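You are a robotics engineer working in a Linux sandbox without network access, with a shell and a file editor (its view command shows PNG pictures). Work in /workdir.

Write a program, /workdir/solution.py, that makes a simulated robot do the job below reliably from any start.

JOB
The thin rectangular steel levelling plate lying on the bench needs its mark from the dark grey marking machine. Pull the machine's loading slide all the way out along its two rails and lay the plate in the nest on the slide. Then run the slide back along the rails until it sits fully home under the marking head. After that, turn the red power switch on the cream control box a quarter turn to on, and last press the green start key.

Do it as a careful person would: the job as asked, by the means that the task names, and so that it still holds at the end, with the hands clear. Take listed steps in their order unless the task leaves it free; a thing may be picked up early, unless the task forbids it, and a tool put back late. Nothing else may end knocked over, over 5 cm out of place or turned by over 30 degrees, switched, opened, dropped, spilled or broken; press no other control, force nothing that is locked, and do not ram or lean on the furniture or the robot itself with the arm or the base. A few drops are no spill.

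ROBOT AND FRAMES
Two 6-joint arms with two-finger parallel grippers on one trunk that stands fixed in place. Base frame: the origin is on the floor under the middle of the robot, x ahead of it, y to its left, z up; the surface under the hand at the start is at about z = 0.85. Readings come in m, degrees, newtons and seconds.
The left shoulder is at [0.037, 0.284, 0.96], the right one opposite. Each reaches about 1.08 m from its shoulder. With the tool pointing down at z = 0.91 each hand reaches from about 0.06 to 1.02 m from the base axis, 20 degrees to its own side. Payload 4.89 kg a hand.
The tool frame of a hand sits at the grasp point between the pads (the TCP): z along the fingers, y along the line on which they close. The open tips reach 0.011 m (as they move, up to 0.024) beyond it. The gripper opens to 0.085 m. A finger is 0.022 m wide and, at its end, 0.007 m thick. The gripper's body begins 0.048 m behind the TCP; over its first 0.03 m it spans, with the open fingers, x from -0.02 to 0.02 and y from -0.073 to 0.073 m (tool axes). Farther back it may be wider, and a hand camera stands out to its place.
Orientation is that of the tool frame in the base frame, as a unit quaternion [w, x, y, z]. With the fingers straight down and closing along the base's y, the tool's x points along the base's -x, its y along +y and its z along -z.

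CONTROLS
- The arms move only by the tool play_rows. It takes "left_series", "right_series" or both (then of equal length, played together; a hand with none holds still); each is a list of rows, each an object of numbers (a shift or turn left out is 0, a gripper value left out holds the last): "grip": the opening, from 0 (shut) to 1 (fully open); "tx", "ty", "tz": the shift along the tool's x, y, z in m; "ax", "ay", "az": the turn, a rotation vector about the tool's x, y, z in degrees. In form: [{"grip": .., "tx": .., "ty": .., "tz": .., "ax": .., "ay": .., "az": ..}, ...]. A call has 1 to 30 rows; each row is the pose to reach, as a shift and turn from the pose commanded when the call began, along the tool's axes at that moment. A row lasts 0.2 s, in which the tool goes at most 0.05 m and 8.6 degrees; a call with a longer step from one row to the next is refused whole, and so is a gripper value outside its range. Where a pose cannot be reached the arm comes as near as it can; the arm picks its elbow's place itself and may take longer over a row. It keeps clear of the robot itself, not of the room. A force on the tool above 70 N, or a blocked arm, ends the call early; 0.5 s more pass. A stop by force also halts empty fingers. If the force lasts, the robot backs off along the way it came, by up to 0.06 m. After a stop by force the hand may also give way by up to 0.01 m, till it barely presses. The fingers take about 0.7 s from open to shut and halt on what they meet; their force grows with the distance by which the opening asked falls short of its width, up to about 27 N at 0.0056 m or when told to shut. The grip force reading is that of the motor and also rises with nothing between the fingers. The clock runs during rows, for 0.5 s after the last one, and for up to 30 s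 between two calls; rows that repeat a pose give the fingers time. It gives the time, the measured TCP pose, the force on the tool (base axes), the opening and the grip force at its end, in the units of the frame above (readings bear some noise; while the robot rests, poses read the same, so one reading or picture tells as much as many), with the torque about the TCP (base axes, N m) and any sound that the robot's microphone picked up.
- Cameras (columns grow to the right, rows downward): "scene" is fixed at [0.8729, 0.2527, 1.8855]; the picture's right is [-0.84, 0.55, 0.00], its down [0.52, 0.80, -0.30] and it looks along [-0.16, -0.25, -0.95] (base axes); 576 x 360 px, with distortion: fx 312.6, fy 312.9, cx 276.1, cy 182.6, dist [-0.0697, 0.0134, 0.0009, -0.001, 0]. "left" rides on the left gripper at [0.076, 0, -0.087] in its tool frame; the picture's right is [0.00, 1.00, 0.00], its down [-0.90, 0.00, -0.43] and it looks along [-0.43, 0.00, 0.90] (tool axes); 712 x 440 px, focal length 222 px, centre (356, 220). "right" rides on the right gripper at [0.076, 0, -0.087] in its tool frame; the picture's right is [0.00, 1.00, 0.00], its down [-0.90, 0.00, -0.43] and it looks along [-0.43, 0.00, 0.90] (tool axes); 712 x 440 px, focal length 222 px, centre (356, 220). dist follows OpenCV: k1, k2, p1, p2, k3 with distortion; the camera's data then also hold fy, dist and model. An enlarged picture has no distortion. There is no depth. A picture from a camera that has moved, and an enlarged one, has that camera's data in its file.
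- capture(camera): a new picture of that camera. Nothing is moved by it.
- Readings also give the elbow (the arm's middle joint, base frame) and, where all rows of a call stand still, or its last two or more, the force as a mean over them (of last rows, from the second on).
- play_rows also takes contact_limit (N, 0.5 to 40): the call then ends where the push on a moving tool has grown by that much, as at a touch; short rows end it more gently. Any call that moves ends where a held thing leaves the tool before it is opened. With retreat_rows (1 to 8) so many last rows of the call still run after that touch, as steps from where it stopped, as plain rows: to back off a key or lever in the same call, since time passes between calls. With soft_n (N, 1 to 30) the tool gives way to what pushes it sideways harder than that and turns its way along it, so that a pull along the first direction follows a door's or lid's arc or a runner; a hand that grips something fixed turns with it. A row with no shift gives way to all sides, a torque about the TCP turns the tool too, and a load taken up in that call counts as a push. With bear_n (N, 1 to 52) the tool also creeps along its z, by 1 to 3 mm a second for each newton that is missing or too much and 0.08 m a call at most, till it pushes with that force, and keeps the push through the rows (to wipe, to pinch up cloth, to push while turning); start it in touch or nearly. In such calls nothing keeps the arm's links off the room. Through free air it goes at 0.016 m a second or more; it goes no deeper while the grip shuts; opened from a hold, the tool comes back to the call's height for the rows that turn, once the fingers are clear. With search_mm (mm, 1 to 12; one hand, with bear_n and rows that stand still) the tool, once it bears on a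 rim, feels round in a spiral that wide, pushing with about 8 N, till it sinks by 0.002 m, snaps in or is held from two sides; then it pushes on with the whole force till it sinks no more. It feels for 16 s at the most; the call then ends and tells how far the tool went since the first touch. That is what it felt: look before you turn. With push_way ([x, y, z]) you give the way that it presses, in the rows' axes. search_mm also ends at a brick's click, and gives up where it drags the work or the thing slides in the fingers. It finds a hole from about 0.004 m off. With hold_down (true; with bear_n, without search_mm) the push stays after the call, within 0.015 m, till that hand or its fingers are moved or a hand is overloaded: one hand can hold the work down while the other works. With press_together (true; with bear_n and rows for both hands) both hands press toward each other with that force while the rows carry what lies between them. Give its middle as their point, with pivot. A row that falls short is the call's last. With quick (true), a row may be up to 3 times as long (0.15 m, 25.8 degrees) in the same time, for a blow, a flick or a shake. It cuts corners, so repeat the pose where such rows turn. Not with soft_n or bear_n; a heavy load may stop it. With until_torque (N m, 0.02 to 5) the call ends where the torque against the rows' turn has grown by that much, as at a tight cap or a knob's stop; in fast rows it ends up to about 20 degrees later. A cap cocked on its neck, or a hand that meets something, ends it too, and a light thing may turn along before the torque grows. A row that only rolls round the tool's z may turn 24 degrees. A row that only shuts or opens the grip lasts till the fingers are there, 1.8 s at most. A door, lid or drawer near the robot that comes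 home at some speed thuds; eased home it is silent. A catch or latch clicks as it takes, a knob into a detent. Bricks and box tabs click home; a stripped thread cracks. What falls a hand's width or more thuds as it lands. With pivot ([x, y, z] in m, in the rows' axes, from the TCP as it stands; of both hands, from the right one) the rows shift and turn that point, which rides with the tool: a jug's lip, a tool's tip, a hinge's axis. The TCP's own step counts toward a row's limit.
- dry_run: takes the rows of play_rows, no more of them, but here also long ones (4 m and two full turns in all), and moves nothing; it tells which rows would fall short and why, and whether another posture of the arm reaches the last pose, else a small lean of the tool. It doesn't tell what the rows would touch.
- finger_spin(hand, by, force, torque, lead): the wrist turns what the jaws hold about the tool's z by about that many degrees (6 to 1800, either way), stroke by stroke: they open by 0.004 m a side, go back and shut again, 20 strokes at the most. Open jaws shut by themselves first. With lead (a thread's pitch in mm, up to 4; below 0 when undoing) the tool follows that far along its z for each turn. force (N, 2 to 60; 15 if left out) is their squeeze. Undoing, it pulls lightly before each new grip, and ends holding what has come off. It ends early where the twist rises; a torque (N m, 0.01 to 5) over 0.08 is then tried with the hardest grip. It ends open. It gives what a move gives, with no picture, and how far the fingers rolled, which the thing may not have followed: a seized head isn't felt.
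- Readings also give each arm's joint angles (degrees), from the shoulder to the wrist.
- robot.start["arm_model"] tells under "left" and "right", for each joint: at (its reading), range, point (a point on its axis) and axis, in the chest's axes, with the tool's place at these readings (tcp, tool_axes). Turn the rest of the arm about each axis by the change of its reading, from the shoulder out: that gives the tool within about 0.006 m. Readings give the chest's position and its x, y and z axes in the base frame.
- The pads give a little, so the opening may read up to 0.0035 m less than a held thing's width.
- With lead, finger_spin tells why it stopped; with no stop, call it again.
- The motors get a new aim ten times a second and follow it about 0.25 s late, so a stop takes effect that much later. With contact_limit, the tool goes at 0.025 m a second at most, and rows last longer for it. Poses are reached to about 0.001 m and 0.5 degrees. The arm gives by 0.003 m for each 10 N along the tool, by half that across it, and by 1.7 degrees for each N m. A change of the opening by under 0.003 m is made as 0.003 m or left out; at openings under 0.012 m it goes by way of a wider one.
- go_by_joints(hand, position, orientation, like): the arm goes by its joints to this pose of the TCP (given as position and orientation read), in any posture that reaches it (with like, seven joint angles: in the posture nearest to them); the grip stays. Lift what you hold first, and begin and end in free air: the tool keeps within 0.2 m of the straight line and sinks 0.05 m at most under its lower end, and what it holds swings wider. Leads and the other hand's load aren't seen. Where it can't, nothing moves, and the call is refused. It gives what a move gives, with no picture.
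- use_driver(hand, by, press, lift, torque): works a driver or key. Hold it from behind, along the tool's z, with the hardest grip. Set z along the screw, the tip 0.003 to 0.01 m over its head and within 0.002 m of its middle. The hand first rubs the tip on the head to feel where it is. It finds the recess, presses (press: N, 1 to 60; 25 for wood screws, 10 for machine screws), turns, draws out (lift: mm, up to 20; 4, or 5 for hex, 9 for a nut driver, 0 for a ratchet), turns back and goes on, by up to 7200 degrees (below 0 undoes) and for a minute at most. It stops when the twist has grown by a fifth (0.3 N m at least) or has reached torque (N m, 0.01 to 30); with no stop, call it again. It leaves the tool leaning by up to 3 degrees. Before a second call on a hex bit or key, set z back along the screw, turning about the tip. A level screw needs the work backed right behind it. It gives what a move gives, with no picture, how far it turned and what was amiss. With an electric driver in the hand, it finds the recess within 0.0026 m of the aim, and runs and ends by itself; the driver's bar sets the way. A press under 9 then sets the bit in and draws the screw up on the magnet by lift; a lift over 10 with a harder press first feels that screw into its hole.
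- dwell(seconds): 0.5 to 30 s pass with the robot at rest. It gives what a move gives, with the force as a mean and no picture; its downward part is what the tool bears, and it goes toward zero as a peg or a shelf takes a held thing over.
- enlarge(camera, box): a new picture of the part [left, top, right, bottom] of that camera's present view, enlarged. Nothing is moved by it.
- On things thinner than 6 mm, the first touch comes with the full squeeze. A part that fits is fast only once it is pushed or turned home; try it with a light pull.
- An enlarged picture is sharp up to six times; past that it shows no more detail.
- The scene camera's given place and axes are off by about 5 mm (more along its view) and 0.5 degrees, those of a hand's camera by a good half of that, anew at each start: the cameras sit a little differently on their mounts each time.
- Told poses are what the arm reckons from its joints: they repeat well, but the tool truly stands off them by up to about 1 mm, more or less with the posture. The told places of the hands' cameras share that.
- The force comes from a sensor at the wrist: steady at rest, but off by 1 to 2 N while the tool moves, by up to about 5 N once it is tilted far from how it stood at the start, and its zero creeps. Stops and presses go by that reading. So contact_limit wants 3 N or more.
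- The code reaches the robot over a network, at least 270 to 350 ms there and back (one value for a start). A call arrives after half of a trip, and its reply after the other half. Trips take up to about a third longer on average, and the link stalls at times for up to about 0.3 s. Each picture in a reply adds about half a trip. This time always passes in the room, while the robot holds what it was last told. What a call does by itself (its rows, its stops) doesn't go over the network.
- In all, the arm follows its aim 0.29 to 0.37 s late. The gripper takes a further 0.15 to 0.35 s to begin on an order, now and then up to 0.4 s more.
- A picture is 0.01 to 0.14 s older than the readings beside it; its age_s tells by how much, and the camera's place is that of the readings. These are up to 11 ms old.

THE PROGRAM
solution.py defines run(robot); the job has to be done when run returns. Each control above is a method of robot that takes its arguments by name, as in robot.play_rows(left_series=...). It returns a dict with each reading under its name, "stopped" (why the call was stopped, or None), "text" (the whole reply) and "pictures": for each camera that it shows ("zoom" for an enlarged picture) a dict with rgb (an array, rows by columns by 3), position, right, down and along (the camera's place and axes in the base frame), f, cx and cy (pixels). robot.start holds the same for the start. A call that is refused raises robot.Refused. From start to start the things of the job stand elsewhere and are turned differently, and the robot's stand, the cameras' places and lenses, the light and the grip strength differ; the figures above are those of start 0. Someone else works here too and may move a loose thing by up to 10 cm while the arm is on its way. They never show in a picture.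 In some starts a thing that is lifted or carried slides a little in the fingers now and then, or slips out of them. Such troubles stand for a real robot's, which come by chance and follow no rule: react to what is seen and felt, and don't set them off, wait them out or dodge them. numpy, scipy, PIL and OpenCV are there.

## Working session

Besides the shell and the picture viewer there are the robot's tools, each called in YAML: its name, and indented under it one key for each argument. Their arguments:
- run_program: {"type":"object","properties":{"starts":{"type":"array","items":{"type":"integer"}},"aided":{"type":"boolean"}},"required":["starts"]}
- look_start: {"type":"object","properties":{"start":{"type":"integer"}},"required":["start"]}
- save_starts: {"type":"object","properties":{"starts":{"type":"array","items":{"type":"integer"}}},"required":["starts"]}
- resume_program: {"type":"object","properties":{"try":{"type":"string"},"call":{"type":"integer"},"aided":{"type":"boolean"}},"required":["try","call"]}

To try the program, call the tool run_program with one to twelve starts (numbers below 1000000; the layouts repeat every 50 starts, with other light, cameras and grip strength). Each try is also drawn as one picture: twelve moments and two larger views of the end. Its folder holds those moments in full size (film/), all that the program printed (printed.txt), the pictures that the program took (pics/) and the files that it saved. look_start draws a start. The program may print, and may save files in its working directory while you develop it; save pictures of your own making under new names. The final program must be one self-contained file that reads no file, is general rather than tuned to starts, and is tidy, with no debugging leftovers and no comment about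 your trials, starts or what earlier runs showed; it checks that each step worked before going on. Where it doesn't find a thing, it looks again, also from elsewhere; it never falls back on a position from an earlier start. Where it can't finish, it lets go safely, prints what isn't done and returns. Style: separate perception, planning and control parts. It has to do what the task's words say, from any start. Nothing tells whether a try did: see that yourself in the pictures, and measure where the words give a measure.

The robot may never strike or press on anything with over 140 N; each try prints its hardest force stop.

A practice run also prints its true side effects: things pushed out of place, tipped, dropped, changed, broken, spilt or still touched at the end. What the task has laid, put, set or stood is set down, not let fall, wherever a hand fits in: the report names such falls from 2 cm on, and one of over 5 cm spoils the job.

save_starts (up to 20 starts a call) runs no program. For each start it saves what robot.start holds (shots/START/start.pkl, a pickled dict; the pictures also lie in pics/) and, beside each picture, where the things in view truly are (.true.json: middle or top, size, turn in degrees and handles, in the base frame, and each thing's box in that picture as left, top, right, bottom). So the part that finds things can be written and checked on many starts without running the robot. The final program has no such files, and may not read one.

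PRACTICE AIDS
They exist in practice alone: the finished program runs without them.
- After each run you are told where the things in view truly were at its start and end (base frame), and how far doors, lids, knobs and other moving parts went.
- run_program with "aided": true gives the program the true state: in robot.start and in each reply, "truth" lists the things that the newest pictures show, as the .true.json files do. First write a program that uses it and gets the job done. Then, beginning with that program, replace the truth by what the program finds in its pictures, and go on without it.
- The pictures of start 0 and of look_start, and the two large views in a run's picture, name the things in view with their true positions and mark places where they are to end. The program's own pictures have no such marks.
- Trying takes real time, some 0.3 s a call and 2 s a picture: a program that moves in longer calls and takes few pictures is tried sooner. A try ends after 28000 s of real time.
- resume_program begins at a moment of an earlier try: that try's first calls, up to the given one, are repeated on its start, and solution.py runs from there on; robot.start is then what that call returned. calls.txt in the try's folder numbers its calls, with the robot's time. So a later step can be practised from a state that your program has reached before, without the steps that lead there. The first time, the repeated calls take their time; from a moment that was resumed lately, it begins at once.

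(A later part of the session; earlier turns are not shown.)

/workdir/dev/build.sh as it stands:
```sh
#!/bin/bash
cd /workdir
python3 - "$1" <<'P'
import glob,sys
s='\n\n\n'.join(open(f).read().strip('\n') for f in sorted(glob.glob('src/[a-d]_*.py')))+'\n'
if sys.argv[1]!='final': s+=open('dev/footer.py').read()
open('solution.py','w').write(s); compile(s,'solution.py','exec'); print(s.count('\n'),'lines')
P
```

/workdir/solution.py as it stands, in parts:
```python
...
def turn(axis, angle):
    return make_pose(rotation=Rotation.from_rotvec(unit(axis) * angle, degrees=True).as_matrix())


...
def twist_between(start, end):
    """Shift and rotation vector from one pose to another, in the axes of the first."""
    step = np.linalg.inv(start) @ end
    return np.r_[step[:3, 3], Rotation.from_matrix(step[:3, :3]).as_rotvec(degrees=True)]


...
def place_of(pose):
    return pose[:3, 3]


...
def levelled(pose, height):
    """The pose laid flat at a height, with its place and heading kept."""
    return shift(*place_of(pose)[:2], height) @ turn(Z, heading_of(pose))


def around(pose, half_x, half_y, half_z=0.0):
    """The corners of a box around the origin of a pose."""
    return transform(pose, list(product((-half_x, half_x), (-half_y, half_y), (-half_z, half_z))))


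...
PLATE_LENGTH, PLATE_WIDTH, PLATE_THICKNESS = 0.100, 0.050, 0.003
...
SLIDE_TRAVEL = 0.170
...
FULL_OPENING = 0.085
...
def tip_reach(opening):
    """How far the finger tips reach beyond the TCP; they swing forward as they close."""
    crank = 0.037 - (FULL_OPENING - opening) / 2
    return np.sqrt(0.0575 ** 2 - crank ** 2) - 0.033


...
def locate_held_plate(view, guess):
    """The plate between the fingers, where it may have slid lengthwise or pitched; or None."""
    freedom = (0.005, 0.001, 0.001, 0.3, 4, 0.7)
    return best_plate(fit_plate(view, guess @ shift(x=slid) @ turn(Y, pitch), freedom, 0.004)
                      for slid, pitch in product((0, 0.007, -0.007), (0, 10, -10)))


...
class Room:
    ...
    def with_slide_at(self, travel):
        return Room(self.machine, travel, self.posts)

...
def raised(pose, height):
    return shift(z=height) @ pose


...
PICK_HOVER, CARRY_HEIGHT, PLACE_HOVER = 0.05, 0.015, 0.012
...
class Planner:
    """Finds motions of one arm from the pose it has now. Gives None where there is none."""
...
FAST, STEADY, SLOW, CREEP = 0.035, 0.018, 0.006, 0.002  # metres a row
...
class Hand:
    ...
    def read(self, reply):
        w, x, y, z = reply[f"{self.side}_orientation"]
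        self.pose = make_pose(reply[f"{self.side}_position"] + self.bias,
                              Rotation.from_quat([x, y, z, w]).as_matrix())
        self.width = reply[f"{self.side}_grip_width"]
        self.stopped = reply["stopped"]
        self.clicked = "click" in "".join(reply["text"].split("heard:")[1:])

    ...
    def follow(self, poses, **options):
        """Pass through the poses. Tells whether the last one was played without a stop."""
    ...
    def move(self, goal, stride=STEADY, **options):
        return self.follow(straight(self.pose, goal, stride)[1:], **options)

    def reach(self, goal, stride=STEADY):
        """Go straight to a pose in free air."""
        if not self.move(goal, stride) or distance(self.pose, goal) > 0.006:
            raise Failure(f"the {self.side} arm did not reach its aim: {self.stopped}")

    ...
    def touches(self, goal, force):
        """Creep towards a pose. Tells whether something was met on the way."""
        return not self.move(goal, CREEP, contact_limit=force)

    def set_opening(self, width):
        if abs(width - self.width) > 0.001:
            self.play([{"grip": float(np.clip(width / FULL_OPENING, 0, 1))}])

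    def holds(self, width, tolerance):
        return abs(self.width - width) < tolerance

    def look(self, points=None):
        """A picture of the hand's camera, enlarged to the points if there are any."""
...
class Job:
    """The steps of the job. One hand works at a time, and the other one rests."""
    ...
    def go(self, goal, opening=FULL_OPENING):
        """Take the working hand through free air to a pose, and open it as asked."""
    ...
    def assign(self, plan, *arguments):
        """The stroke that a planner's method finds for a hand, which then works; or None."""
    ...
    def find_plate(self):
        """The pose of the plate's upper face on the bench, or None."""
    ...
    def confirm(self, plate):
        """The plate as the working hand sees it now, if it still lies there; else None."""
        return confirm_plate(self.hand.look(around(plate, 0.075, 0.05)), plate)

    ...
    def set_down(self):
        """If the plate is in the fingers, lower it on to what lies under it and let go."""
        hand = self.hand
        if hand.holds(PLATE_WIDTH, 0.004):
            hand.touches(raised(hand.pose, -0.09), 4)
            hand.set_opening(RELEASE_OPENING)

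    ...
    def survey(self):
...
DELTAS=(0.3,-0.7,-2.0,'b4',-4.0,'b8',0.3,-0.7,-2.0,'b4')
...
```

run_program:
  starts: [67,17,52]
  aided: true

```text
start 67: the program ran to its end; ended at 228 s after 122 calls; force stops 0; side effects: none; picture: runs/020_start67/film.png
truly, at the start (base frame, m): dot-peen marker loading slide middle [0.871, -0.065, 0.894], slid to 0.0 (shut 0.0, open 0.17); one hundred by fifty millimetre levelling plate middle [0.571, 0.087, 0.851], turned 146.0 degrees; dot-peen marker marking nest top [0.877, -0.071, 0.9], turned -135.0 degrees; dot-peen marker power switch middle [0.684, -0.146, 0.916], turned to 0.0 degrees (shut 0.0, open 90.0); dot-peen marker start key middle [0.589, -0.25, 0.92], slid to -0.0 (shut 0.0, open 0.005); dot-peen marker text dial middle [0.634, -0.196, 0.916], turned to -0.0 degrees (shut 0.0, open 90.0)
truly, at the end (base frame, m): dot-peen marker loading slide middle [0.871, -0.065, 0.894], slid to 0.0 (shut 0.0, open 0.17); one hundred by fifty millimetre levelling plate middle [0.65, 0.112, 0.851], turned 145.0 degrees; dot-peen marker marking nest top [0.877, -0.071, 0.9], turned -135.0 degrees; dot-peen marker power switch middle [0.684, -0.146, 0.916], turned to 0.0 degrees (shut 0.0, open 90.0); dot-peen marker start key middle [0.589, -0.25, 0.92], slid to -0.0 (shut 0.0, open 0.005); dot-peen marker text dial middle [0.634, -0.196, 0.916], turned to -0.0 degrees (shut 0.0, open 90.0); mushroomed electrode middle [0.909, 0.371, 0.88], turned -135.0 degrees
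truly, parts that move: dot-peen marker loading slide slides from 0 (shut) to 170 (open) mm: 0 at the start, 0 to 0 on the way, 0 at the end; dot-peen marker power switch turns from 0 (shut) to 90 (open) degrees: 0 at the start, 0 to 0 on the way, 0 at the end; dot-peen marker start key slides from 0 (shut) to 5 (open) mm: -0 at the start, -0 to -0 on the way, -0 at the end; dot-peen marker text dial turns from 0 (shut) to 90 (open) degrees: -0 at the start, -0 to -0 on the way, -0 at the end; caps drawer slides from 0 (shut) to 464 (open) mm: 0 at the start, 0 to 0 on the way, 0 at the end; bushes drawer slides from 0 (shut) to 464 (open) mm: 0 at the start, 0 to 0 on the way, 0 at the end; dot-peen marker stylus slides from 0 (shut) to 47 (open) mm: 0 at the start, 0 to 0 on the way, 0 at the end
d 0.3 touch True 18.3 z 23.7 -> 26.4 w 0.0 Fz 5.6 gf 22.4
d -0.7 touch True 16.0 z 19.9 -> 20.9 w 0.0501 Fz 2.5 gf 32.9 held True 
d 0.3 touch True 16.2 z 21.0 -> 21.3 w 0.0501 Fz -0.5 gf 32.3 held True 
d -0.7 touch True 16.1 z 20.1 -> 20.8 w 0.0501 Fz 2.5 gf 32.9 held True 
d 0.8 touch True 16.0 z 21.2 -> 26.4 w 0.0 Fz 9.9 gf 23.7
d 1.3 touch True 15.7 z 21.7 -> 26.2 w 0.0 Fz 9.5 gf 22.5
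d 1.8 touch True 15.6 z 21.7 -> 25.8 w 0.0 Fz 7.2 gf 23.1
d 2.3 touch True 15.6 z 22.3 -> 26.1 w 0.0 Fz 7.4 gf 23.1

start 17: the program ran to its end; ended at 201 s after 115 calls; force stops 0; side effects: none; picture: runs/020_start17/film.png
truly, at the start (base frame, m): dot-peen marker loading slide middle [0.871, -0.065, 0.894], slid to 0.0 (shut 0.0, open 0.17); one hundred by fifty millimetre levelling plate middle [0.571, 0.087, 0.851], turned 146.0 degrees; dot-peen marker marking nest top [0.877, -0.071, 0.9], turned -135.0 degrees; dot-peen marker power switch middle [0.684, -0.146, 0.916], turned to 0.0 degrees (shut 0.0, open 90.0); dot-peen marker start key middle [0.589, -0.25, 0.92], slid to -0.0 (shut 0.0, open 0.005); dot-peen marker text dial middle [0.634, -0.196, 0.916], turned to -0.0 degrees (shut 0.0, open 90.0); dot-peen marker stylus middle [0.877, -0.071, 1.046], slid to 0.0 (shut 0.0, open 0.047); mushroomed electrode middle [0.909, 0.371, 0.88], turned -135.0 degrees
truly, at the end (base frame, m): dot-peen marker loading slide middle [0.871, -0.065, 0.894], slid to 0.0 (shut 0.0, open 0.17); one hundred by fifty millimetre levelling plate middle [0.481, -0.013, 0.851], turned 145.0 degrees; dot-peen marker marking nest top [0.877, -0.071, 0.9], turned -135.0 degrees; dot-peen marker power switch middle [0.684, -0.146, 0.916], turned to 0.0 degrees (shut 0.0, open 90.0); dot-peen marker start key middle [0.589, -0.25, 0.92], slid to -0.0 (shut 0.0, open 0.005); dot-peen marker text dial middle [0.634, -0.196, 0.916], turned to -0.0 degrees (shut 0.0, open 90.0); caps drawer middle [0.704, 0.004, 0.688], slid to 0.0 (shut 0.0, open 0.464); dot-peen marker stylus middle [0.877, -0.071, 1.046], slid to 0.0 (shut 0.0, open 0.047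)
truly, parts that move: dot-peen marker loading slide slides from 0 (shut) to 170 (open) mm: 0 at the start, 0 to 0 on the way, 0 at the end; dot-peen marker power switch turns from 0 (shut) to 90 (open) degrees: 0 at the start, 0 to 0 on the way, 0 at the end; dot-peen marker start key slides from 0 (shut) to 5 (open) mm: -0 at the start, -0 to -0 on the way, -0 at the end; dot-peen marker text dial turns from 0 (shut) to 90 (open) degrees: -0 at the start, -0 to -0 on the way, -0 at the end; dot-peen marker stylus slides from 0 (shut) to 47 (open) mm: 0 at the start, 0 to 0 on the way, 0 at the end; caps drawer slides from 0 (shut) to 464 (open) mm: 0 at the start, 0 to 0 on the way, 0 at the end; bushes drawer slides from 0 (shut) to 464 (open) mm: 0 at the start, 0 to 0 on the way, 0 at the end
d -0.7 touch True 16.7 z 20.9 -> 21.7 w 0.05 Fz 3.4 gf 35.0 held True 
d 0.3 touch True 16.7 z 22.0 -> 21.9 w 0.05 Fz -0.3 gf 34.8 held True 
d -0.7 touch True 16.6 z 20.7 -> 21.6 w 0.05 Fz 3.0 gf 35.1 held True 
d 0.8 touch True 16.4 z 22.1 -> 27.1 w 0.0 Fz 10.6 gf 24.6
d 1.3 touch True 17.1 z 22.9 -> 27.5 w 0.0 Fz 10.3 gf 25.2
d 1.8 touch True 16.8 z 23.0 -> 27.5 w 0.0 Fz 7.9 gf 25.3
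d 2.3 touch True 16.8 z 23.8 -> 27.2 w 0.0 Fz 7.5 gf 25.0

start 52: the program ran to its end; ended at 236 s after 128 calls; force stops 0; side effects: none; picture: runs/020_start52/film.png
truly, at the start (base frame, m): dot-peen marker loading slide middle [0.871, -0.065, 0.894], slid to 0.0 (shut 0.0, open 0.17); one hundred by fifty millimetre levelling plate middle [0.544, 0.123, 0.851], turned 19.0 degrees; dot-peen marker marking nest top [0.877, -0.071, 0.9], turned -135.0 degrees; dot-peen marker power switch middle [0.684, -0.146, 0.916], turned to 0.0 degrees (shut 0.0, open 90.0); dot-peen marker start key middle [0.589, -0.25, 0.92], slid to -0.0 (shut 0.0, open 0.005); dot-peen marker text dial middle [0.634, -0.196, 0.916], turned to -0.0 degrees (shut 0.0, open 90.0); dot-peen marker stylus middle [0.877, -0.071, 1.046], slid to 0.0 (shut 0.0, open 0.047)
truly, at the end (base frame, m): dot-peen marker loading slide middle [0.871, -0.065, 0.894], slid to 0.0 (shut 0.0, open 0.17); one hundred by fifty millimetre levelling plate middle [0.595, 0.039, 0.851], turned 22.0 degrees; dot-peen marker marking nest top [0.877, -0.071, 0.9], turned -135.0 degrees; dot-peen marker power switch middle [0.684, -0.146, 0.916], turned to 0.0 degrees (shut 0.0, open 90.0); dot-peen marker start key middle [0.589, -0.25, 0.92], slid to -0.0 (shut 0.0, open 0.005); caps drawer middle [0.704, 0.004, 0.688], slid to 0.0 (shut 0.0, open 0.464); dot-peen marker text dial middle [0.634, -0.196, 0.916], turned to -0.0 degrees (shut 0.0, open 90.0); dot-peen marker stylus middle [0.877, -0.071, 1.046], slid to 0.0 (shut 0.0, open 0.047); bushes drawer middle [0.702, 0.006, 0.572], slid to 0.0 (shut 0.0, open 0.464); mushroomed electrode middle [0.888, 0.351, 0.88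], turned -135.0 degrees
truly, parts that move: dot-peen marker loading slide slides from 0 (shut) to 170 (open) mm: 0 at the start, 0 to 0 on the way, 0 at the end; dot-peen marker power switch turns from 0 (shut) to 90 (open) degrees: 0 at the start, 0 to 0 on the way, 0 at the end; dot-peen marker start key slides from 0 (shut) to 5 (open) mm: -0 at the start, -0 to -0 on the way, -0 at the end; dot-peen marker text dial turns from 0 (shut) to 90 (open) degrees: -0 at the start, -0 to -0 on the way, -0 at the end; dot-peen marker stylus slides from 0 (shut) to 47 (open) mm: 0 at the start, 0 to 0 on the way, 0 at the end; caps drawer slides from 0 (shut) to 464 (open) mm: 0 at the start, 0 to 0 on the way, 0 at the end; bushes drawer slides from 0 (shut) to 464 (open) mm: 0 at the start, 0 to 0 on the way, 0 at the end
d 0.3 touch True 16.6 z 21.8 -> 21.8 w 0.05 Fz -0.1 gf 33.9 held True 
d -0.7 touch True 16.8 z 20.1 -> 21.6 w 0.05 Fz 1.4 gf 33.6 held True 
d 0.3 touch True 16.4 z 21.4 -> 21.5 w 0.05 Fz 0.1 gf 33.8 held True 
d -0.7 touch True 16.4 z 20.7 -> 21.3 w 0.05 Fz 2.7 gf 33.4 held True 
d 0.8 touch True 16.7 z 21.8 -> 21.9 w 0.05 Fz -0.1 gf 33.2 held True 
d 1.3 touch True 16.3 z 22.6 -> 26.9 w 0.0 Fz 10.0 gf 24.1
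d 1.8 touch True 17.0 z 23.2 -> 27.3 w 0.0 Fz 9.5 gf 23.6
d 2.3 touch True 19.5 z 26.1 -> 26.0 w 0.0 Fz -0.8 gf 26.5
```

```bash
cd /workdir; cat > dev/margin.py <<'P'

# ---- dev: how much height margin has the grasp?
def run(robot):
    job=Job(robot); job.survey()
    for delta in DELTAS:
        plate=job.find_plate()
        drawn=job.room.with_slide_at(SLIDE_TRAVEL)
        room=job.room; job.room=drawn
        stroke=job.assign(Planner.pick,plate); job.room=room
        hand=job.hand; side=hand.side
        job.go(stroke.poses[0],stroke.opening)
        seen=job.confirm(plate)
        if seen is None: print(delta,'moved'); continue
        seen=levelled(seen,place_of(plate)[2])
        grasp=seen@np.linalg.inv(plate)@stroke.poses[1]
        swing=tip_reach(PLATE_WIDTH)-tip_reach(stroke.opening)
        Zs=lambda: f"{place_of(hand.pose)[2]*1e3-850:.1f}"
        def call(rows,**k):
            r=robot.play_rows(**{side+'_series':rows},**k); hand.read(r); return r
        hand.reach(raised(grasp,0.02))
        if isinstance(delta,str):
            hand.reach(raised(grasp,-swing+0.004))
            down=(hand.pose[:3,:3].T@-Z).tolist(); n=float(delta[1:])
            r=call([{}]*6,bear_n=n,push_way=down)
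            s=f"d {delta} bear z {Zs()} Fz {r[side+'_contact_force'][2]}"
            gs=[{'grip':float(w/FULL_OPENING)} for w in np.arange(stroke.opening-0.004,0.04,-0.004)]+[{'grip':0}]*3
            t=r['clock']; r=call(gs,bear_n=n,push_way=down); s+=f" dt {r['clock']-t:.1f}"
        else:
            hand.reach(raised(grasp,0.007))
            touched=hand.touches(raised(grasp,-swing-0.004),4)
            s=f"d {delta} touch {Zs()}"
            level=min(place_of(hand.pose)[2]+swing-place_of(grasp)[2],0.0006)+delta/1000
            hand.move(raised(grasp,level),CREEP); s+=f" z {Zs()}"
            r=call([{'grip':0}])
        s+=f" -> {Zs()} w {hand.width} Fz {r[side+'_contact_force'][2]} gf {r[side+'_grip_force']}"
        if hand.holds(PLATE_WIDTH,0.004):
            base=raised(hand.pose,0.015); t0=r['clock']
            ok=hand.move(base)
            for k in range(5):
                ok=ok and hand.follow(np.array([base@turn(Z,a) for a in (6,12,18,12,6,0,-6,-12,-18,-12,-6,0)*2])) and hand.holds(PLATE_WIDTH,0.004)
                if not ok: break
            s+=f" held {ok} {k} {(hand.stopped or '')[:18]}"
            if ok:
                v=hand.look(around(hand.pose@np.linalg.inv(grasp)@seen,0.075,0.05))
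                p=locate_held_plate(v,hand.pose@np.linalg.inv(grasp)@seen)
                if p is not None: s+=' sits '+str(np.round(twist_between(hand.pose@np.linalg.inv(grasp)@seen,p)*[1e3,1e3,1e3,1,1,1],1).tolist())
            job.set_down()
        else: hand.set_opening(stroke.opening)
        hand.reach(raised(hand.pose,PICK_HOVER))
        print(s)
P
dev/build.sh final; echo "DELTAS=(0.3,-0.7,-2.0,'b4',-4.0,'b8',0.3,-0.7,-2.0,'b4')" >> solution.py; cat dev/margin.py >> solution.py
```

```text
1503 lines
```

run_program:
  starts: [67,6,58]
  aided: true

```text
start 67: the program ran to its end; ended at 440 s after 182 calls; force stops 0; side effects: none; picture: runs/021_start67/film.png
truly, at the start (base frame, m): dot-peen marker loading slide middle [0.871, -0.065, 0.894], slid to 0.0 (shut 0.0, open 0.17); one hundred by fifty millimetre levelling plate middle [0.571, 0.087, 0.851], turned 146.0 degrees; dot-peen marker marking nest top [0.877, -0.071, 0.9], turned -135.0 degrees; dot-peen marker power switch middle [0.684, -0.146, 0.916], turned to 0.0 degrees (shut 0.0, open 90.0); dot-peen marker start key middle [0.589, -0.25, 0.92], slid to -0.0 (shut 0.0, open 0.005); dot-peen marker text dial middle [0.634, -0.196, 0.916], turned to -0.0 degrees (shut 0.0, open 90.0)
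truly, at the end (base frame, m): dot-peen marker loading slide middle [0.871, -0.065, 0.894], slid to 0.0 (shut 0.0, open 0.17); one hundred by fifty millimetre levelling plate middle [0.568, 0.087, 0.851], turned 136.0 degrees; dot-peen marker power switch middle [0.684, -0.146, 0.916], turned to 0.0 degrees (shut 0.0, open 90.0); dot-peen marker start key middle [0.589, -0.25, 0.92], slid to -0.0 (shut 0.0, open 0.005); caps drawer middle [0.704, 0.004, 0.688], slid to 0.0 (shut 0.0, open 0.464); dot-peen marker text dial middle [0.634, -0.196, 0.916], turned to -0.0 degrees (shut 0.0, open 90.0); dot-peen marker stylus middle [0.877, -0.071, 1.046], slid to 0.0 (shut 0.0, open 0.047); mushroomed electrode middle [0.909, 0.371, 0.88], turned -135.0 degrees
truly, parts that move: dot-peen marker loading slide slides from 0 (shut) to 170 (open) mm: 0 at the start, 0 to 0 on the way, 0 at the end; dot-peen marker power switch turns from 0 (shut) to 90 (open) degrees: 0 at the start, 0 to 0 on the way, 0 at the end; dot-peen marker start key slides from 0 (shut) to 5 (open) mm: -0 at the start, -0 to -0 on the way, -0 at the end; dot-peen marker text dial turns from 0 (shut) to 90 (open) degrees: -0 at the start, -0 to -0 on the way, -0 at the end; caps drawer slides from 0 (shut) to 464 (open) mm: 0 at the start, 0 to 0 on the way, 0 at the end; bushes drawer slides from 0 (shut) to 464 (open) mm: 0 at the start, 0 to 0 on the way, 0 at the end; dot-peen marker stylus slides from 0 (shut) to 47 (open) mm: 0 at the start, 0 to 0 on the way, 0 at the end
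d 0.3 touch 15.9 z 21.0 -> 21.1 w 0.0501 Fz -0.4 gf 32.3 held False 4 stopped in row 13 
d -0.7 touch 16.3 z 20.3 -> 20.8 w 0.0501 Fz 3.3 gf 32.6 held False 0 stopped in row 5 (
d -2.0 touch 16.0 z 18.6 -> 20.9 w 0.0501 Fz 3.4 gf 32.7 held False 2 stopped in row 5 (
d b4 bear z 15.8 Fz 4.5 dt 2.5 -> 20.0 w 0.054 Fz 0.4 gf 0.0 held True 4 
d -4.0 touch 15.8 z 15.9 -> 20.5 w 0.0501 Fz 7.4 gf 32.5 held True 4  sits [0.3, 0.1, 0.0, 0.0, -0.0, 0.0]
d b8 bear z 16.7 Fz 10.4 dt 4.7 -> 20.5 w 0.0501 Fz 9.4 gf 31.6 held True 4  sits [0.1, 0.0, 0.0, 0.0, 0.2, -0.1]
d 0.3 touch 15.5 z 20.7 -> 20.7 w 0.0501 Fz -1.2 gf 32.7 held True 4  sits [0.5, 0.1, -0.1, 0.0, -0.0, 0.0]
d -0.7 touch 15.7 z 19.7 -> 20.5 w 0.0501 Fz 1.4 gf 32.8 held False 1 stopped in row 23 
d -2.0 touch 15.9 z 18.1 -> 20.6 w 0.0501 Fz 4.6 gf 32.1 held False 2 stopped in row 16 
d b4 bear z 16.1 Fz 6.6 dt 1.7 -> 18.8 w 0.0597 Fz 0.4 gf 0.0

start 6: the program ran to its end; ended at 397 s after 176 calls; force stops 0; side effects: none; picture: runs/021_start6/film.png
truly, at the start (base frame, m): dot-peen marker loading slide middle [0.906, -0.029, 0.894], slid to 0.0 (shut 0.0, open 0.17); one hundred by fifty millimetre levelling plate middle [0.895, 0.441, 0.851], turned -35.0 degrees; dot-peen marker marking nest top [0.912, -0.035, 0.9], turned -135.0 degrees; dot-peen marker power switch middle [0.719, -0.111, 0.916], turned to 0.0 degrees (shut 0.0, open 90.0); dot-peen marker start key middle [0.624, -0.214, 0.92], slid to -0.0 (shut 0.0, open 0.005); dot-peen marker text dial middle [0.669, -0.16, 0.916], turned to -0.0 degrees (shut 0.0, open 90.0); dot-peen marker stylus middle [0.912, -0.035, 1.046], slid to 0.0 (shut 0.0, open 0.047); mushroomed electrode middle [0.936, 0.52, 0.88], turned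 -135.0 degrees
truly, at the end (base frame, m): dot-peen marker loading slide middle [0.906, -0.029, 0.894], slid to 0.0 (shut 0.0, open 0.17); one hundred by fifty millimetre levelling plate middle [0.819, 0.383, 0.851], turned -63.0 degrees; dot-peen marker marking nest top [0.912, -0.035, 0.9], turned -135.0 degrees; dot-peen marker power switch middle [0.719, -0.111, 0.916], turned to 0.0 degrees (shut 0.0, open 90.0); dot-peen marker start key middle [0.624, -0.214, 0.92], slid to -0.0 (shut 0.0, open 0.005); mushroomed electrode middle [0.936, 0.52, 0.88], turned -135.0 degrees; mushroomed electrode middle [0.993, 0.577, 0.88], turned -135.0 degrees; caps drawer middle [0.739, 0.04, 0.688], slid to 0.0 (shut 0.0, open 0.464)
truly, parts that move: dot-peen marker loading slide slides from 0 (shut) to 170 (open) mm: 0 at the start, 0 to 0 on the way, 0 at the end; dot-peen marker power switch turns from 0 (shut) to 90 (open) degrees: 0 at the start, 0 to 0 on the way, 0 at the end; dot-peen marker start key slides from 0 (shut) to 5 (open) mm: -0 at the start, -0 to -0 on the way, -0 at the end; dot-peen marker text dial turns from 0 (shut) to 90 (open) degrees: -0 at the start, -0 to -0 on the way, -0 at the end; dot-peen marker stylus slides from 0 (shut) to 47 (open) mm: 0 at the start, 0 to 0 on the way, 0 at the end; caps drawer slides from 0 (shut) to 464 (open) mm: 0 at the start, 0 to 0 on the way, 0 at the end; bushes drawer slides from 0 (shut) to 464 (open) mm: 0 at the start, 0 to 0 on the way, 0 at the end; tip dresser dressing head slides from 0 (shut) to 112 (open) mm: -0 at the start, -0 to -0 on the way, -0 at the end
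d 0.3 touch 15.6 z 20.6 -> 23.2 w 0.0 Fz 7.3 gf 20.7
d -0.7 touch 15.8 z 19.4 -> 20.8 w 0.05 Fz 2.9 gf 25.4 held False 1 stopped in row 19 
d -2.0 touch 15.8 z 18.3 -> 20.6 w 0.05 Fz 4.0 gf 25.5 held False 1 stopped in row 9 (
d b4 bear z 15.7 Fz 4.3 dt 2.0 -> 20.0 w 0.0527 Fz 1.1 gf 0.1 held True 4 
d -4.0 touch 16.3 z 16.9 -> 21.0 w 0.05 Fz 7.6 gf 26.0 held True 4  sits [0.0, 0.0, -0.1, 0.0, -0.4, 0.1]
d b8 bear z 15.8 Fz 6.4 dt 2.4 -> 18.6 w 0.0651 Fz 0.5 gf 0.1
d 0.3 touch 16.2 z 21.0 -> 21.1 w 0.05 Fz 0.1 gf 25.8 held False 2 stopped in row 5 (
d -0.7 touch 15.2 z 19.0 -> 19.9 w 0.05 Fz 2.1 gf 25.9 held False 4 stopped in row 20 
d -2.0 touch 16.4 z 19.1 -> 20.8 w 0.05 Fz 3.9 gf 25.8 held False 3 stopped in row 7 (
d b4 bear z 15.8 Fz 4.6 dt 5.0 -> 20.9 w 0.05 Fz 4.1 gf 25.0 held True 4  sits [0.0, -0.2, -0.1, -0.0, -0.1, 0.1]

start 58: the program ran to its end; ended at 436 s after 184 calls; force stops 0; side effects: none; picture: runs/021_start58/film.png
truly, at the start (base frame, m): dot-peen marker loading slide middle [1.011, 0.02, 0.894], slid to 0.0 (shut 0.0, open 0.17); one hundred by fifty millimetre levelling plate middle [0.65, 0.307, 0.851], turned -140.0 degrees; dot-peen marker marking nest top [1.02, 0.02, 0.9], turned -90.0 degrees; dot-peen marker power switch middle [0.937, -0.17, 0.916], turned to 0.0 degrees (shut 0.0, open 90.0); dot-peen marker start key middle [0.943, -0.31, 0.92], slid to -0.0 (shut 0.0, open 0.005)
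truly, at the end (base frame, m): dot-peen marker loading slide middle [1.011, 0.02, 0.894], slid to 0.0 (shut 0.0, open 0.17); one hundred by fifty millimetre levelling plate middle [0.661, 0.269, 0.851], turned -154.0 degrees; dot-peen marker marking nest top [1.02, 0.02, 0.9], turned -90.0 degrees; dot-peen marker power switch middle [0.937, -0.17, 0.916], turned to 0.0 degrees (shut 0.0, open 90.0); dot-peen marker start key middle [0.943, -0.31, 0.92], slid to -0.0 (shut 0.0, open 0.005); mushroomed electrode middle [0.888, 0.43, 0.88], turned -90.0 degrees; mushroomed electrode middle [0.888, 0.51, 0.88], turned -90.0 degrees; caps drawer middle [0.844, -0.05, 0.688], slid to 0.0 (shut 0.0, open 0.464); tip dresser power switch middle [0.937, 0.61, 0.9], turned to 0.0 degrees (shut 0.0, open 90.0)
truly, parts that move: dot-peen marker loading slide slides from 0 (shut) to 170 (open) mm: 0 at the start, 0 to 0 on the way, 0 at the end; dot-peen marker power switch turns from 0 (shut) to 90 (open) degrees: 0 at the start, 0 to 0 on the way, 0 at the end; dot-peen marker start key slides from 0 (shut) to 5 (open) mm: -0 at the start, -0 to -0 on the way, -0 at the end; tip dresser feed lever turns from 0 (shut) to 75 (open) degrees: -0 at the start, -0 to -0 on the way, -0 at the end; dot-peen marker stylus slides from 0 (shut) to 47 (open) mm: 0 at the start, 0 to 0 on the way, 0 at the end; dot-peen marker text dial turns from 0 (shut) to 90 (open) degrees: -0 at the start, -0 to -0 on the way, -0 at the end; caps drawer slides from 0 (shut) to 464 (open) mm: 0 at the start, 0 to 0 on the way, 0 at the end; bushes drawer slides from 0 (shut) to 464 (open) mm: 0 at the start, 0 to 0 on the way, 0 at the end
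d 0.3 touch 17.8 z 23.5 -> 23.5 w 0.0501 Fz 0.6 gf 32.0 held True 4  sits [0.1, 0.4, -0.5, -0.0, -0.1, 0.4]
d -0.7 touch 18.2 z 22.4 -> 22.9 w 0.0501 Fz 3.6 gf 31.7 held True 4  sits [-0.5, 0.0, -0.0, -0.0, -0.1, -0.0]
d -2.0 touch 17.3 z 19.9 -> 22.1 w 0.0501 Fz 5.1 gf 31.5 held False 3 stopped in row 15 
d b4 bear z 17.0 Fz 4.8 dt 4.8 -> 21.9 w 0.0501 Fz 3.6 gf 31.4 held False 1 stopped in row 6 (
d -4.0 touch 18.0 z 18.1 -> 22.8 w 0.0501 Fz 9.5 gf 30.8 held False 1 stopped in row 7 (
d b8 bear z 17.8 Fz 7.4 dt 2.7 -> 22.8 w 0.0501 Fz 0.5 gf 5.8 held True 4  sits [-1.3, 0.1, 0.1, 0.0, 0.3, 0.1]
d 0.3 touch 18.0 z 23.2 -> 23.2 w 0.0501 Fz 0.7 gf 31.9 held False 0 stopped in row 21 
d -0.7 touch 17.5 z 21.3 -> 22.1 w 0.0501 Fz 3.3 gf 31.2 held False 0 stopped in row 1 (
d -2.0 touch 17.7 z 20.0 -> 22.3 w 0.0501 Fz 5.1 gf 31.1 held False 4 stopped in row 12 
d b4 bear z 17.8 Fz 5.3 dt 4.6 -> 22.6 w 0.0501 Fz 4.3 gf 31.0 held True 4  sits [-0.6, -0.1, 0.1, -0.0, -0.2, -0.1]
```

```bash
cd /workdir; dev/build.sh final; echo "DELTAS=(-2.0,0.0,-2.0,-4.0,-2.0)" >> solution.py; cat dev/margin.py >> solution.py
```

```text
1503 lines
```

run_program:
  starts: [17,52,71,79,64]
  aided: true

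```text
start 17: the program ran to its end; ended at 286 s after 114 calls; force stops 0; side effects: none; picture: runs/022_start17/film.png
truly, at the start (base frame, m): dot-peen marker loading slide middle [0.871, -0.065, 0.894], slid to 0.0 (shut 0.0, open 0.17); one hundred by fifty millimetre levelling plate middle [0.571, 0.087, 0.851], turned 146.0 degrees; dot-peen marker marking nest top [0.877, -0.071, 0.9], turned -135.0 degrees; dot-peen marker power switch middle [0.684, -0.146, 0.916], turned to 0.0 degrees (shut 0.0, open 90.0); dot-peen marker start key middle [0.589, -0.25, 0.92], slid to -0.0 (shut 0.0, open 0.005); dot-peen marker text dial middle [0.634, -0.196, 0.916], turned to -0.0 degrees (shut 0.0, open 90.0); dot-peen marker stylus middle [0.877, -0.071, 1.046], slid to 0.0 (shut 0.0, open 0.047); mushroomed electrode middle [0.909, 0.371, 0.88], turned -135.0 degrees
truly, at the end (base frame, m): dot-peen marker loading slide middle [0.871, -0.065, 0.894], slid to 0.0 (shut 0.0, open 0.17); one hundred by fifty millimetre levelling plate middle [0.572, 0.084, 0.851], turned 148.0 degrees; dot-peen marker marking nest top [0.877, -0.071, 0.9], turned -135.0 degrees; dot-peen marker power switch middle [0.684, -0.146, 0.916], turned to 0.0 degrees (shut 0.0, open 90.0); dot-peen marker start key middle [0.589, -0.25, 0.92], slid to -0.0 (shut 0.0, open 0.005); dot-peen marker text dial middle [0.634, -0.196, 0.916], turned to -0.0 degrees (shut 0.0, open 90.0); dot-peen marker stylus middle [0.877, -0.071, 1.046], slid to 0.0 (shut 0.0, open 0.047); mushroomed electrode middle [0.909, 0.371, 0.88], turned -135.0 degrees
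truly, parts that move: dot-peen marker loading slide slides from 0 (shut) to 170 (open) mm: 0 at the start, 0 to 0 on the way, 0 at the end; dot-peen marker power switch turns from 0 (shut) to 90 (open) degrees: 0 at the start, 0 to 0 on the way, 0 at the end; dot-peen marker start key slides from 0 (shut) to 5 (open) mm: -0 at the start, -0 to -0 on the way, -0 at the end; dot-peen marker text dial turns from 0 (shut) to 90 (open) degrees: -0 at the start, -0 to -0 on the way, -0 at the end; dot-peen marker stylus slides from 0 (shut) to 47 (open) mm: 0 at the start, 0 to 0 on the way, 0 at the end; caps drawer slides from 0 (shut) to 464 (open) mm: 0 at the start, 0 to 0 on the way, 0 at the end; bushes drawer slides from 0 (shut) to 464 (open) mm: 0 at the start, 0 to 0 on the way, 0 at the end
d -2.0 touch 16.6 z 19.0 -> 21.8 w 0.05 Fz 4.6 gf 34.1 held True 4  sits [0.5, 0.2, -0.0, 0.0, 0.3, 0.1]
d 0.0 touch 16.9 z 21.2 -> 21.6 w 0.05 Fz -0.7 gf 34.7 held True 4  sits [0.3, -0.0, -0.2, 0.0, -0.1, 0.0]
d -2.0 touch 16.9 z 18.9 -> 21.8 w 0.05 Fz 4.4 gf 34.8 held True 4  sits [-0.3, -0.1, 0.1, -0.0, 0.1, -0.0]
d -4.0 touch 16.3 z 16.3 -> 21.1 w 0.05 Fz 9.7 gf 34.4 held True 4  sits [0.5, -0.3, 0.1, -0.0, 0.2, -0.1]
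d -2.0 touch 17.2 z 19.1 -> 21.8 w 0.05 Fz 4.2 gf 34.2 held True 4  sits [0.6, 0.0, -0.1, 0.0, 0.0, 0.1]

start 52: the program ran to its end; ended at 237 s after 99 calls; force stops 0; side effects: none; picture: runs/022_start52/film.png
truly, at the start (base frame, m): dot-peen marker loading slide middle [0.871, -0.065, 0.894], slid to 0.0 (shut 0.0, open 0.17); one hundred by fifty millimetre levelling plate middle [0.544, 0.123, 0.851], turned 19.0 degrees; dot-peen marker marking nest top [0.877, -0.071, 0.9], turned -135.0 degrees; dot-peen marker power switch middle [0.684, -0.146, 0.916], turned to 0.0 degrees (shut 0.0, open 90.0); dot-peen marker start key middle [0.589, -0.25, 0.92], slid to -0.0 (shut 0.0, open 0.005); dot-peen marker text dial middle [0.634, -0.196, 0.916], turned to -0.0 degrees (shut 0.0, open 90.0); dot-peen marker stylus middle [0.877, -0.071, 1.046], slid to 0.0 (shut 0.0, open 0.047)
truly, at the end (base frame, m): dot-peen marker loading slide middle [0.871, -0.065, 0.894], slid to 0.0 (shut 0.0, open 0.17); one hundred by fifty millimetre levelling plate middle [0.545, 0.123, 0.851], turned 41.0 degrees; dot-peen marker marking nest top [0.877, -0.071, 0.9], turned -135.0 degrees; dot-peen marker power switch middle [0.684, -0.146, 0.916], turned to 0.0 degrees (shut 0.0, open 90.0); dot-peen marker start key middle [0.589, -0.25, 0.92], slid to -0.0 (shut 0.0, open 0.005); caps drawer middle [0.704, 0.004, 0.688], slid to 0.0 (shut 0.0, open 0.464); dot-peen marker text dial middle [0.634, -0.196, 0.916], turned to -0.0 degrees (shut 0.0, open 90.0); dot-peen marker stylus middle [0.877, -0.071, 1.046], slid to 0.0 (shut 0.0, open 0.047); bushes drawer middle [0.702, 0.006, 0.572], slid to 0.0 (shut 0.0, open 0.464); mushroomed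 electrode middle [0.888, 0.351, 0.88], turned -135.0 degrees
truly, parts that move: dot-peen marker loading slide slides from 0 (shut) to 170 (open) mm: 0 at the start, 0 to 0 on the way, 0 at the end; dot-peen marker power switch turns from 0 (shut) to 90 (open) degrees: 0 at the start, 0 to 0 on the way, 0 at the end; dot-peen marker start key slides from 0 (shut) to 5 (open) mm: -0 at the start, -0 to -0 on the way, -0 at the end; dot-peen marker text dial turns from 0 (shut) to 90 (open) degrees: -0 at the start, -0 to -0 on the way, -0 at the end; dot-peen marker stylus slides from 0 (shut) to 47 (open) mm: 0 at the start, 0 to 0 on the way, 0 at the end; caps drawer slides from 0 (shut) to 464 (open) mm: 0 at the start, 0 to 0 on the way, 0 at the end; bushes drawer slides from 0 (shut) to 464 (open) mm: 0 at the start, 0 to 0 on the way, 0 at the end
d -2.0 touch 16.8 z 19.3 -> 21.6 w 0.05 Fz 4.4 gf 33.9 held True 4  sits [0.5, 0.3, -0.1, 0.0, 0.3, 0.0]
d 0.0 touch 15.7 z 19.9 -> 20.6 w 0.05 Fz -0.1 gf 33.7 held False 2 stopped in row 22 
d -2.0 touch 16.9 z 18.9 -> 21.7 w 0.05 Fz 4.5 gf 33.4 held False 1 stopped in row 24 
d -4.0 touch 16.9 z 16.9 -> 21.4 w 0.05 Fz 10.6 gf 33.4 held True 4  sits [-0.4, 0.5, 0.1, 0.0, 0.0, 0.2]
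d -2.0 touch 16.6 z 19.6 -> 21.6 w 0.05 Fz 5.5 gf 33.7 held False 3 stopped in row 11

start 71: the program ran to its end; ended at 271 s after 109 calls; force stops 0; side effects: none; picture: runs/022_start71/film.png
truly, at the start (base frame, m): dot-peen marker loading slide middle [0.871, 0.006, 0.894], slid to 0.0 (shut 0.0, open 0.17); one hundred by fifty millimetre levelling plate middle [0.866, 0.283, 0.851], turned -4.0 degrees; dot-peen marker marking nest top [0.877, 0.0, 0.9], turned -135.0 degrees; dot-peen marker power switch middle [0.684, -0.076, 0.916], turned to 0.0 degrees (shut 0.0, open 90.0); dot-peen marker start key middle [0.589, -0.179, 0.92], slid to -0.0 (shut 0.0, open 0.005); dot-peen marker text dial middle [0.634, -0.125, 0.916], turned to -0.0 degrees (shut 0.0, open 90.0)
truly, at the end (base frame, m): dot-peen marker loading slide middle [0.871, 0.006, 0.894], slid to 0.0 (shut 0.0, open 0.17); one hundred by fifty millimetre levelling plate middle [0.895, 0.228, 0.851], turned -6.0 degrees; dot-peen marker marking nest top [0.877, 0.0, 0.9], turned -135.0 degrees; dot-peen marker power switch middle [0.684, -0.076, 0.916], turned to 0.0 degrees (shut 0.0, open 90.0); dot-peen marker start key middle [0.589, -0.179, 0.92], slid to -0.0 (shut 0.0, open 0.005); dot-peen marker stylus middle [0.877, 0.0, 1.046], slid to 0.0 (shut 0.0, open 0.047); mushroomed electrode middle [1.061, 0.595, 0.88], turned -135.0 degrees; tip dresser power switch middle [1.235, 0.476, 0.9], turned to 0.0 degrees (shut 0.0, open 90.0); dot-peen marker text dial middle [0.634, -0.125, 0.916], turned to -0.0 degrees (shut 0.0, open 90.0)
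truly, parts that move: dot-peen marker loading slide slides from 0 (shut) to 170 (open) mm: 0 at the start, 0 to 0 on the way, 0 at the end; dot-peen marker power switch turns from 0 (shut) to 90 (open) degrees: 0 at the start, 0 to 0 on the way, 0 at the end; dot-peen marker start key slides from 0 (shut) to 5 (open) mm: -0 at the start, -0 to -0 on the way, -0 at the end; dot-peen marker text dial turns from 0 (shut) to 90 (open) degrees: -0 at the start, -0 to -0 on the way, -0 at the end; caps drawer slides from 0 (shut) to 464 (open) mm: 0 at the start, 0 to 0 on the way, 0 at the end; bushes drawer slides from 0 (shut) to 464 (open) mm: 0 at the start, 0 to 0 on the way, 0 at the end; dot-peen marker stylus slides from 0 (shut) to 47 (open) mm: 0 at the start, 0 to 0 on the way, 0 at the end; tip dresser power switch turns from 0 (shut) to 90 (open) degrees: 0 at the start, 0 to 0 on the way, 0 at the end
d -2.0 touch 16.5 z 19.2 -> 21.4 w 0.05 Fz 4.3 gf 35.9 held True 4  sits [0.5, -0.1, -0.2, -0.0, -0.5, 0.0]
d 0.0 touch 16.1 z 20.8 -> 21.2 w 0.05 Fz -0.4 gf 35.2 held True 4  sits [-0.5, 0.1, -0.1, 0.0, -0.2, 0.2]
d -2.0 touch 16.4 z 18.8 -> 21.2 w 0.05 Fz 4.4 gf 35.0 held True 4  sits [0.3, -0.1, 0.1, 0.0, -0.3, -0.1]
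-4.0 moved
d -2.0 touch 15.4 z 18.2 -> 20.1 w 0.05 Fz 3.9 gf 35.2 held True 4  sits [-0.1, 0.0, 0.0, -0.0, -0.1, 0.0]

start 79: the program ran to its end; ended at 292 s after 114 calls; force stops 0; side effects: none; picture: runs/022_start79/film.png
truly, at the start (base frame, m): dot-peen marker loading slide middle [0.906, -0.1, 0.894], slid to 0.0 (shut 0.0, open 0.17); one hundred by fifty millimetre levelling plate middle [0.877, 0.137, 0.851], turned 4.0 degrees; dot-peen marker marking nest top [0.912, -0.106, 0.9], turned -135.0 degrees; dot-peen marker power switch middle [0.719, -0.182, 0.916], turned to 0.0 degrees (shut 0.0, open 90.0); dot-peen marker start key middle [0.624, -0.285, 0.92], slid to -0.0 (shut 0.0, open 0.005); dot-peen marker text dial middle [0.669, -0.231, 0.916], turned to -0.0 degrees (shut 0.0, open 90.0); mushroomed electrode middle [0.866, 0.258, 0.88], turned -135.0 degrees
truly, at the end (base frame, m): dot-peen marker loading slide middle [0.906, -0.1, 0.894], slid to 0.0 (shut 0.0, open 0.17); one hundred by fifty millimetre levelling plate middle [0.875, 0.136, 0.851], turned 4.0 degrees; dot-peen marker marking nest top [0.912, -0.106, 0.9], turned -135.0 degrees; dot-peen marker power switch middle [0.719, -0.182, 0.916], turned to 0.0 degrees (shut 0.0, open 90.0); dot-peen marker start key middle [0.624, -0.285, 0.92], slid to -0.0 (shut 0.0, open 0.005); mushroomed electrode middle [0.866, 0.258, 0.88], turned -135.0 degrees; mushroomed electrode middle [0.923, 0.315, 0.88], turned -135.0 degrees; dot-peen marker stylus middle [0.912, -0.106, 1.046], slid to 0.0 (shut 0.0, open 0.047); caps drawer middle [0.739, -0.031, 0.688], slid to 0.0 (shut 0.0, open 0.464); dot-peen marker text dial middle [0.669, -0.231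, 0.916], turned to -0.0 degrees (shut 0.0, open 90.0)
truly, parts that move: dot-peen marker loading slide slides from 0 (shut) to 170 (open) mm: 0 at the start, 0 to 0 on the way, 0 at the end; dot-peen marker power switch turns from 0 (shut) to 90 (open) degrees: 0 at the start, 0 to 0 on the way, 0 at the end; dot-peen marker start key slides from 0 (shut) to 5 (open) mm: -0 at the start, -0 to -0 on the way, -0 at the end; dot-peen marker text dial turns from 0 (shut) to 90 (open) degrees: -0 at the start, -0 to -0 on the way, -0 at the end; caps drawer slides from 0 (shut) to 464 (open) mm: 0 at the start, 0 to 0 on the way, 0 at the end; dot-peen marker stylus slides from 0 (shut) to 47 (open) mm: 0 at the start, 0 to 0 on the way, 0 at the end; bushes drawer slides from 0 (shut) to 464 (open) mm: 0 at the start, 0 to 0 on the way, 0 at the end
d -2.0 touch 15.4 z 18.3 -> 20.4 w 0.05 Fz 3.2 gf 28.4 held True 4  sits [-0.4, 0.1, -0.0, 0.0, -0.2, 0.3]
d 0.0 touch 16.3 z 20.4 -> 21.1 w 0.05 Fz 1.3 gf 28.9 held True 4  sits [0.1, 0.0, -0.0, 0.0, -0.3, -0.2]
d -2.0 touch 16.4 z 18.7 -> 21.0 w 0.05 Fz 3.7 gf 29.2 held True 4  sits [-0.2, -0.0, 0.0, 0.0, -0.3, -0.0]
d -4.0 touch 16.1 z 16.9 -> 20.6 w 0.05 Fz 6.4 gf 28.8 held True 4  sits [-0.6, -0.0, -0.0, -0.0, -0.1, -0.0]
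d -2.0 touch 15.6 z 18.1 -> 20.7 w 0.05 Fz 3.8 gf 28.8 held True 4  sits [-0.2, 0.1, 0.0, 0.0, -0.1, 0.0]

start 64: the program crashed; ended at 24 s after 12 calls; force stops 0; side effects: none; picture: runs/022_start64/film.png
truly, at the start (base frame, m): dot-peen marker loading slide middle [0.941, -0.065, 0.894], slid to 0.0 (shut 0.0, open 0.17); one hundred by fifty millimetre levelling plate middle [0.993, 0.298, 0.851], turned -136.0 degrees; dot-peen marker marking nest top [0.948, -0.071, 0.9], turned -135.0 degrees; dot-peen marker power switch middle [0.754, -0.146, 0.916], turned to 0.0 degrees (shut 0.0, open 90.0); dot-peen marker start key middle [0.66, -0.25, 0.92], slid to -0.0 (shut 0.0, open 0.005); dot-peen marker text dial middle [0.705, -0.196, 0.916], turned to -0.0 degrees (shut 0.0, open 90.0); dot-peen marker stylus middle [0.948, -0.071, 1.046], slid to 0.0 (shut 0.0, open 0.047)
truly, at the end (base frame, m): dot-peen marker loading slide middle [0.941, -0.065, 0.894], slid to 0.0 (shut 0.0, open 0.17); one hundred by fifty millimetre levelling plate middle [0.993, 0.298, 0.851], turned -136.0 degrees; dot-peen marker marking nest top [0.948, -0.071, 0.9], turned -135.0 degrees; dot-peen marker power switch middle [0.754, -0.146, 0.916], turned to 0.0 degrees (shut 0.0, open 90.0); dot-peen marker start key middle [0.66, -0.25, 0.92], slid to -0.0 (shut 0.0, open 0.005); mushroomed electrode middle [1.003, 0.395, 0.88], turned -135.0 degrees; mushroomed electrode middle [1.06, 0.452, 0.88], turned -135.0 degrees; tip dresser dressing head middle [1.252, 0.262, 1.19], slid to -0.0 (shut 0.0, open 0.112); tip dresser feed lever middle [1.216, 0.222, 1.254], turned to -0.0 degrees (shut 0.0, open 75.0); dot-peen marker stylus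 middle [0.948, -0.071, 1.046], slid to 0.0 (shut 0.0, open 0.047); tip dresser power switch middle [1.306, 0.405, 0.9], turned to 0.0 degrees (shut 0.0, open 90.0)
truly, parts that move: dot-peen marker loading slide slides from 0 (shut) to 170 (open) mm: 0 at the start, 0 to 0 on the way, 0 at the end; dot-peen marker power switch turns from 0 (shut) to 90 (open) degrees: 0 at the start, 0 to 0 on the way, 0 at the end; dot-peen marker start key slides from 0 (shut) to 5 (open) mm: -0 at the start, -0 to -0 on the way, -0 at the end; dot-peen marker text dial turns from 0 (shut) to 90 (open) degrees: -0 at the start, -0 to -0 on the way, -0 at the end; dot-peen marker stylus slides from 0 (shut) to 47 (open) mm: 0 at the start, 0 to 0 on the way, 0 at the end; caps drawer slides from 0 (shut) to 464 (open) mm: 0 at the start, 0 to 0 on the way, 0 at the end; bushes drawer slides from 0 (shut) to 464 (open) mm: 0 at the start, 0 to 0 on the way, 0 at the end; tip dresser feed lever turns from 0 (shut) to 75 (open) degrees: -0 at the start, -0 to -0 on the way, -0 at the end
Traceback (most recent call last):
  File "solution.py", line 1515, in run
    job.go(stroke.poses[0],stroke.opening)
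           ^^^^^^^^^^^^
AttributeError: 'NoneType' object has no attribute 'poses'
```

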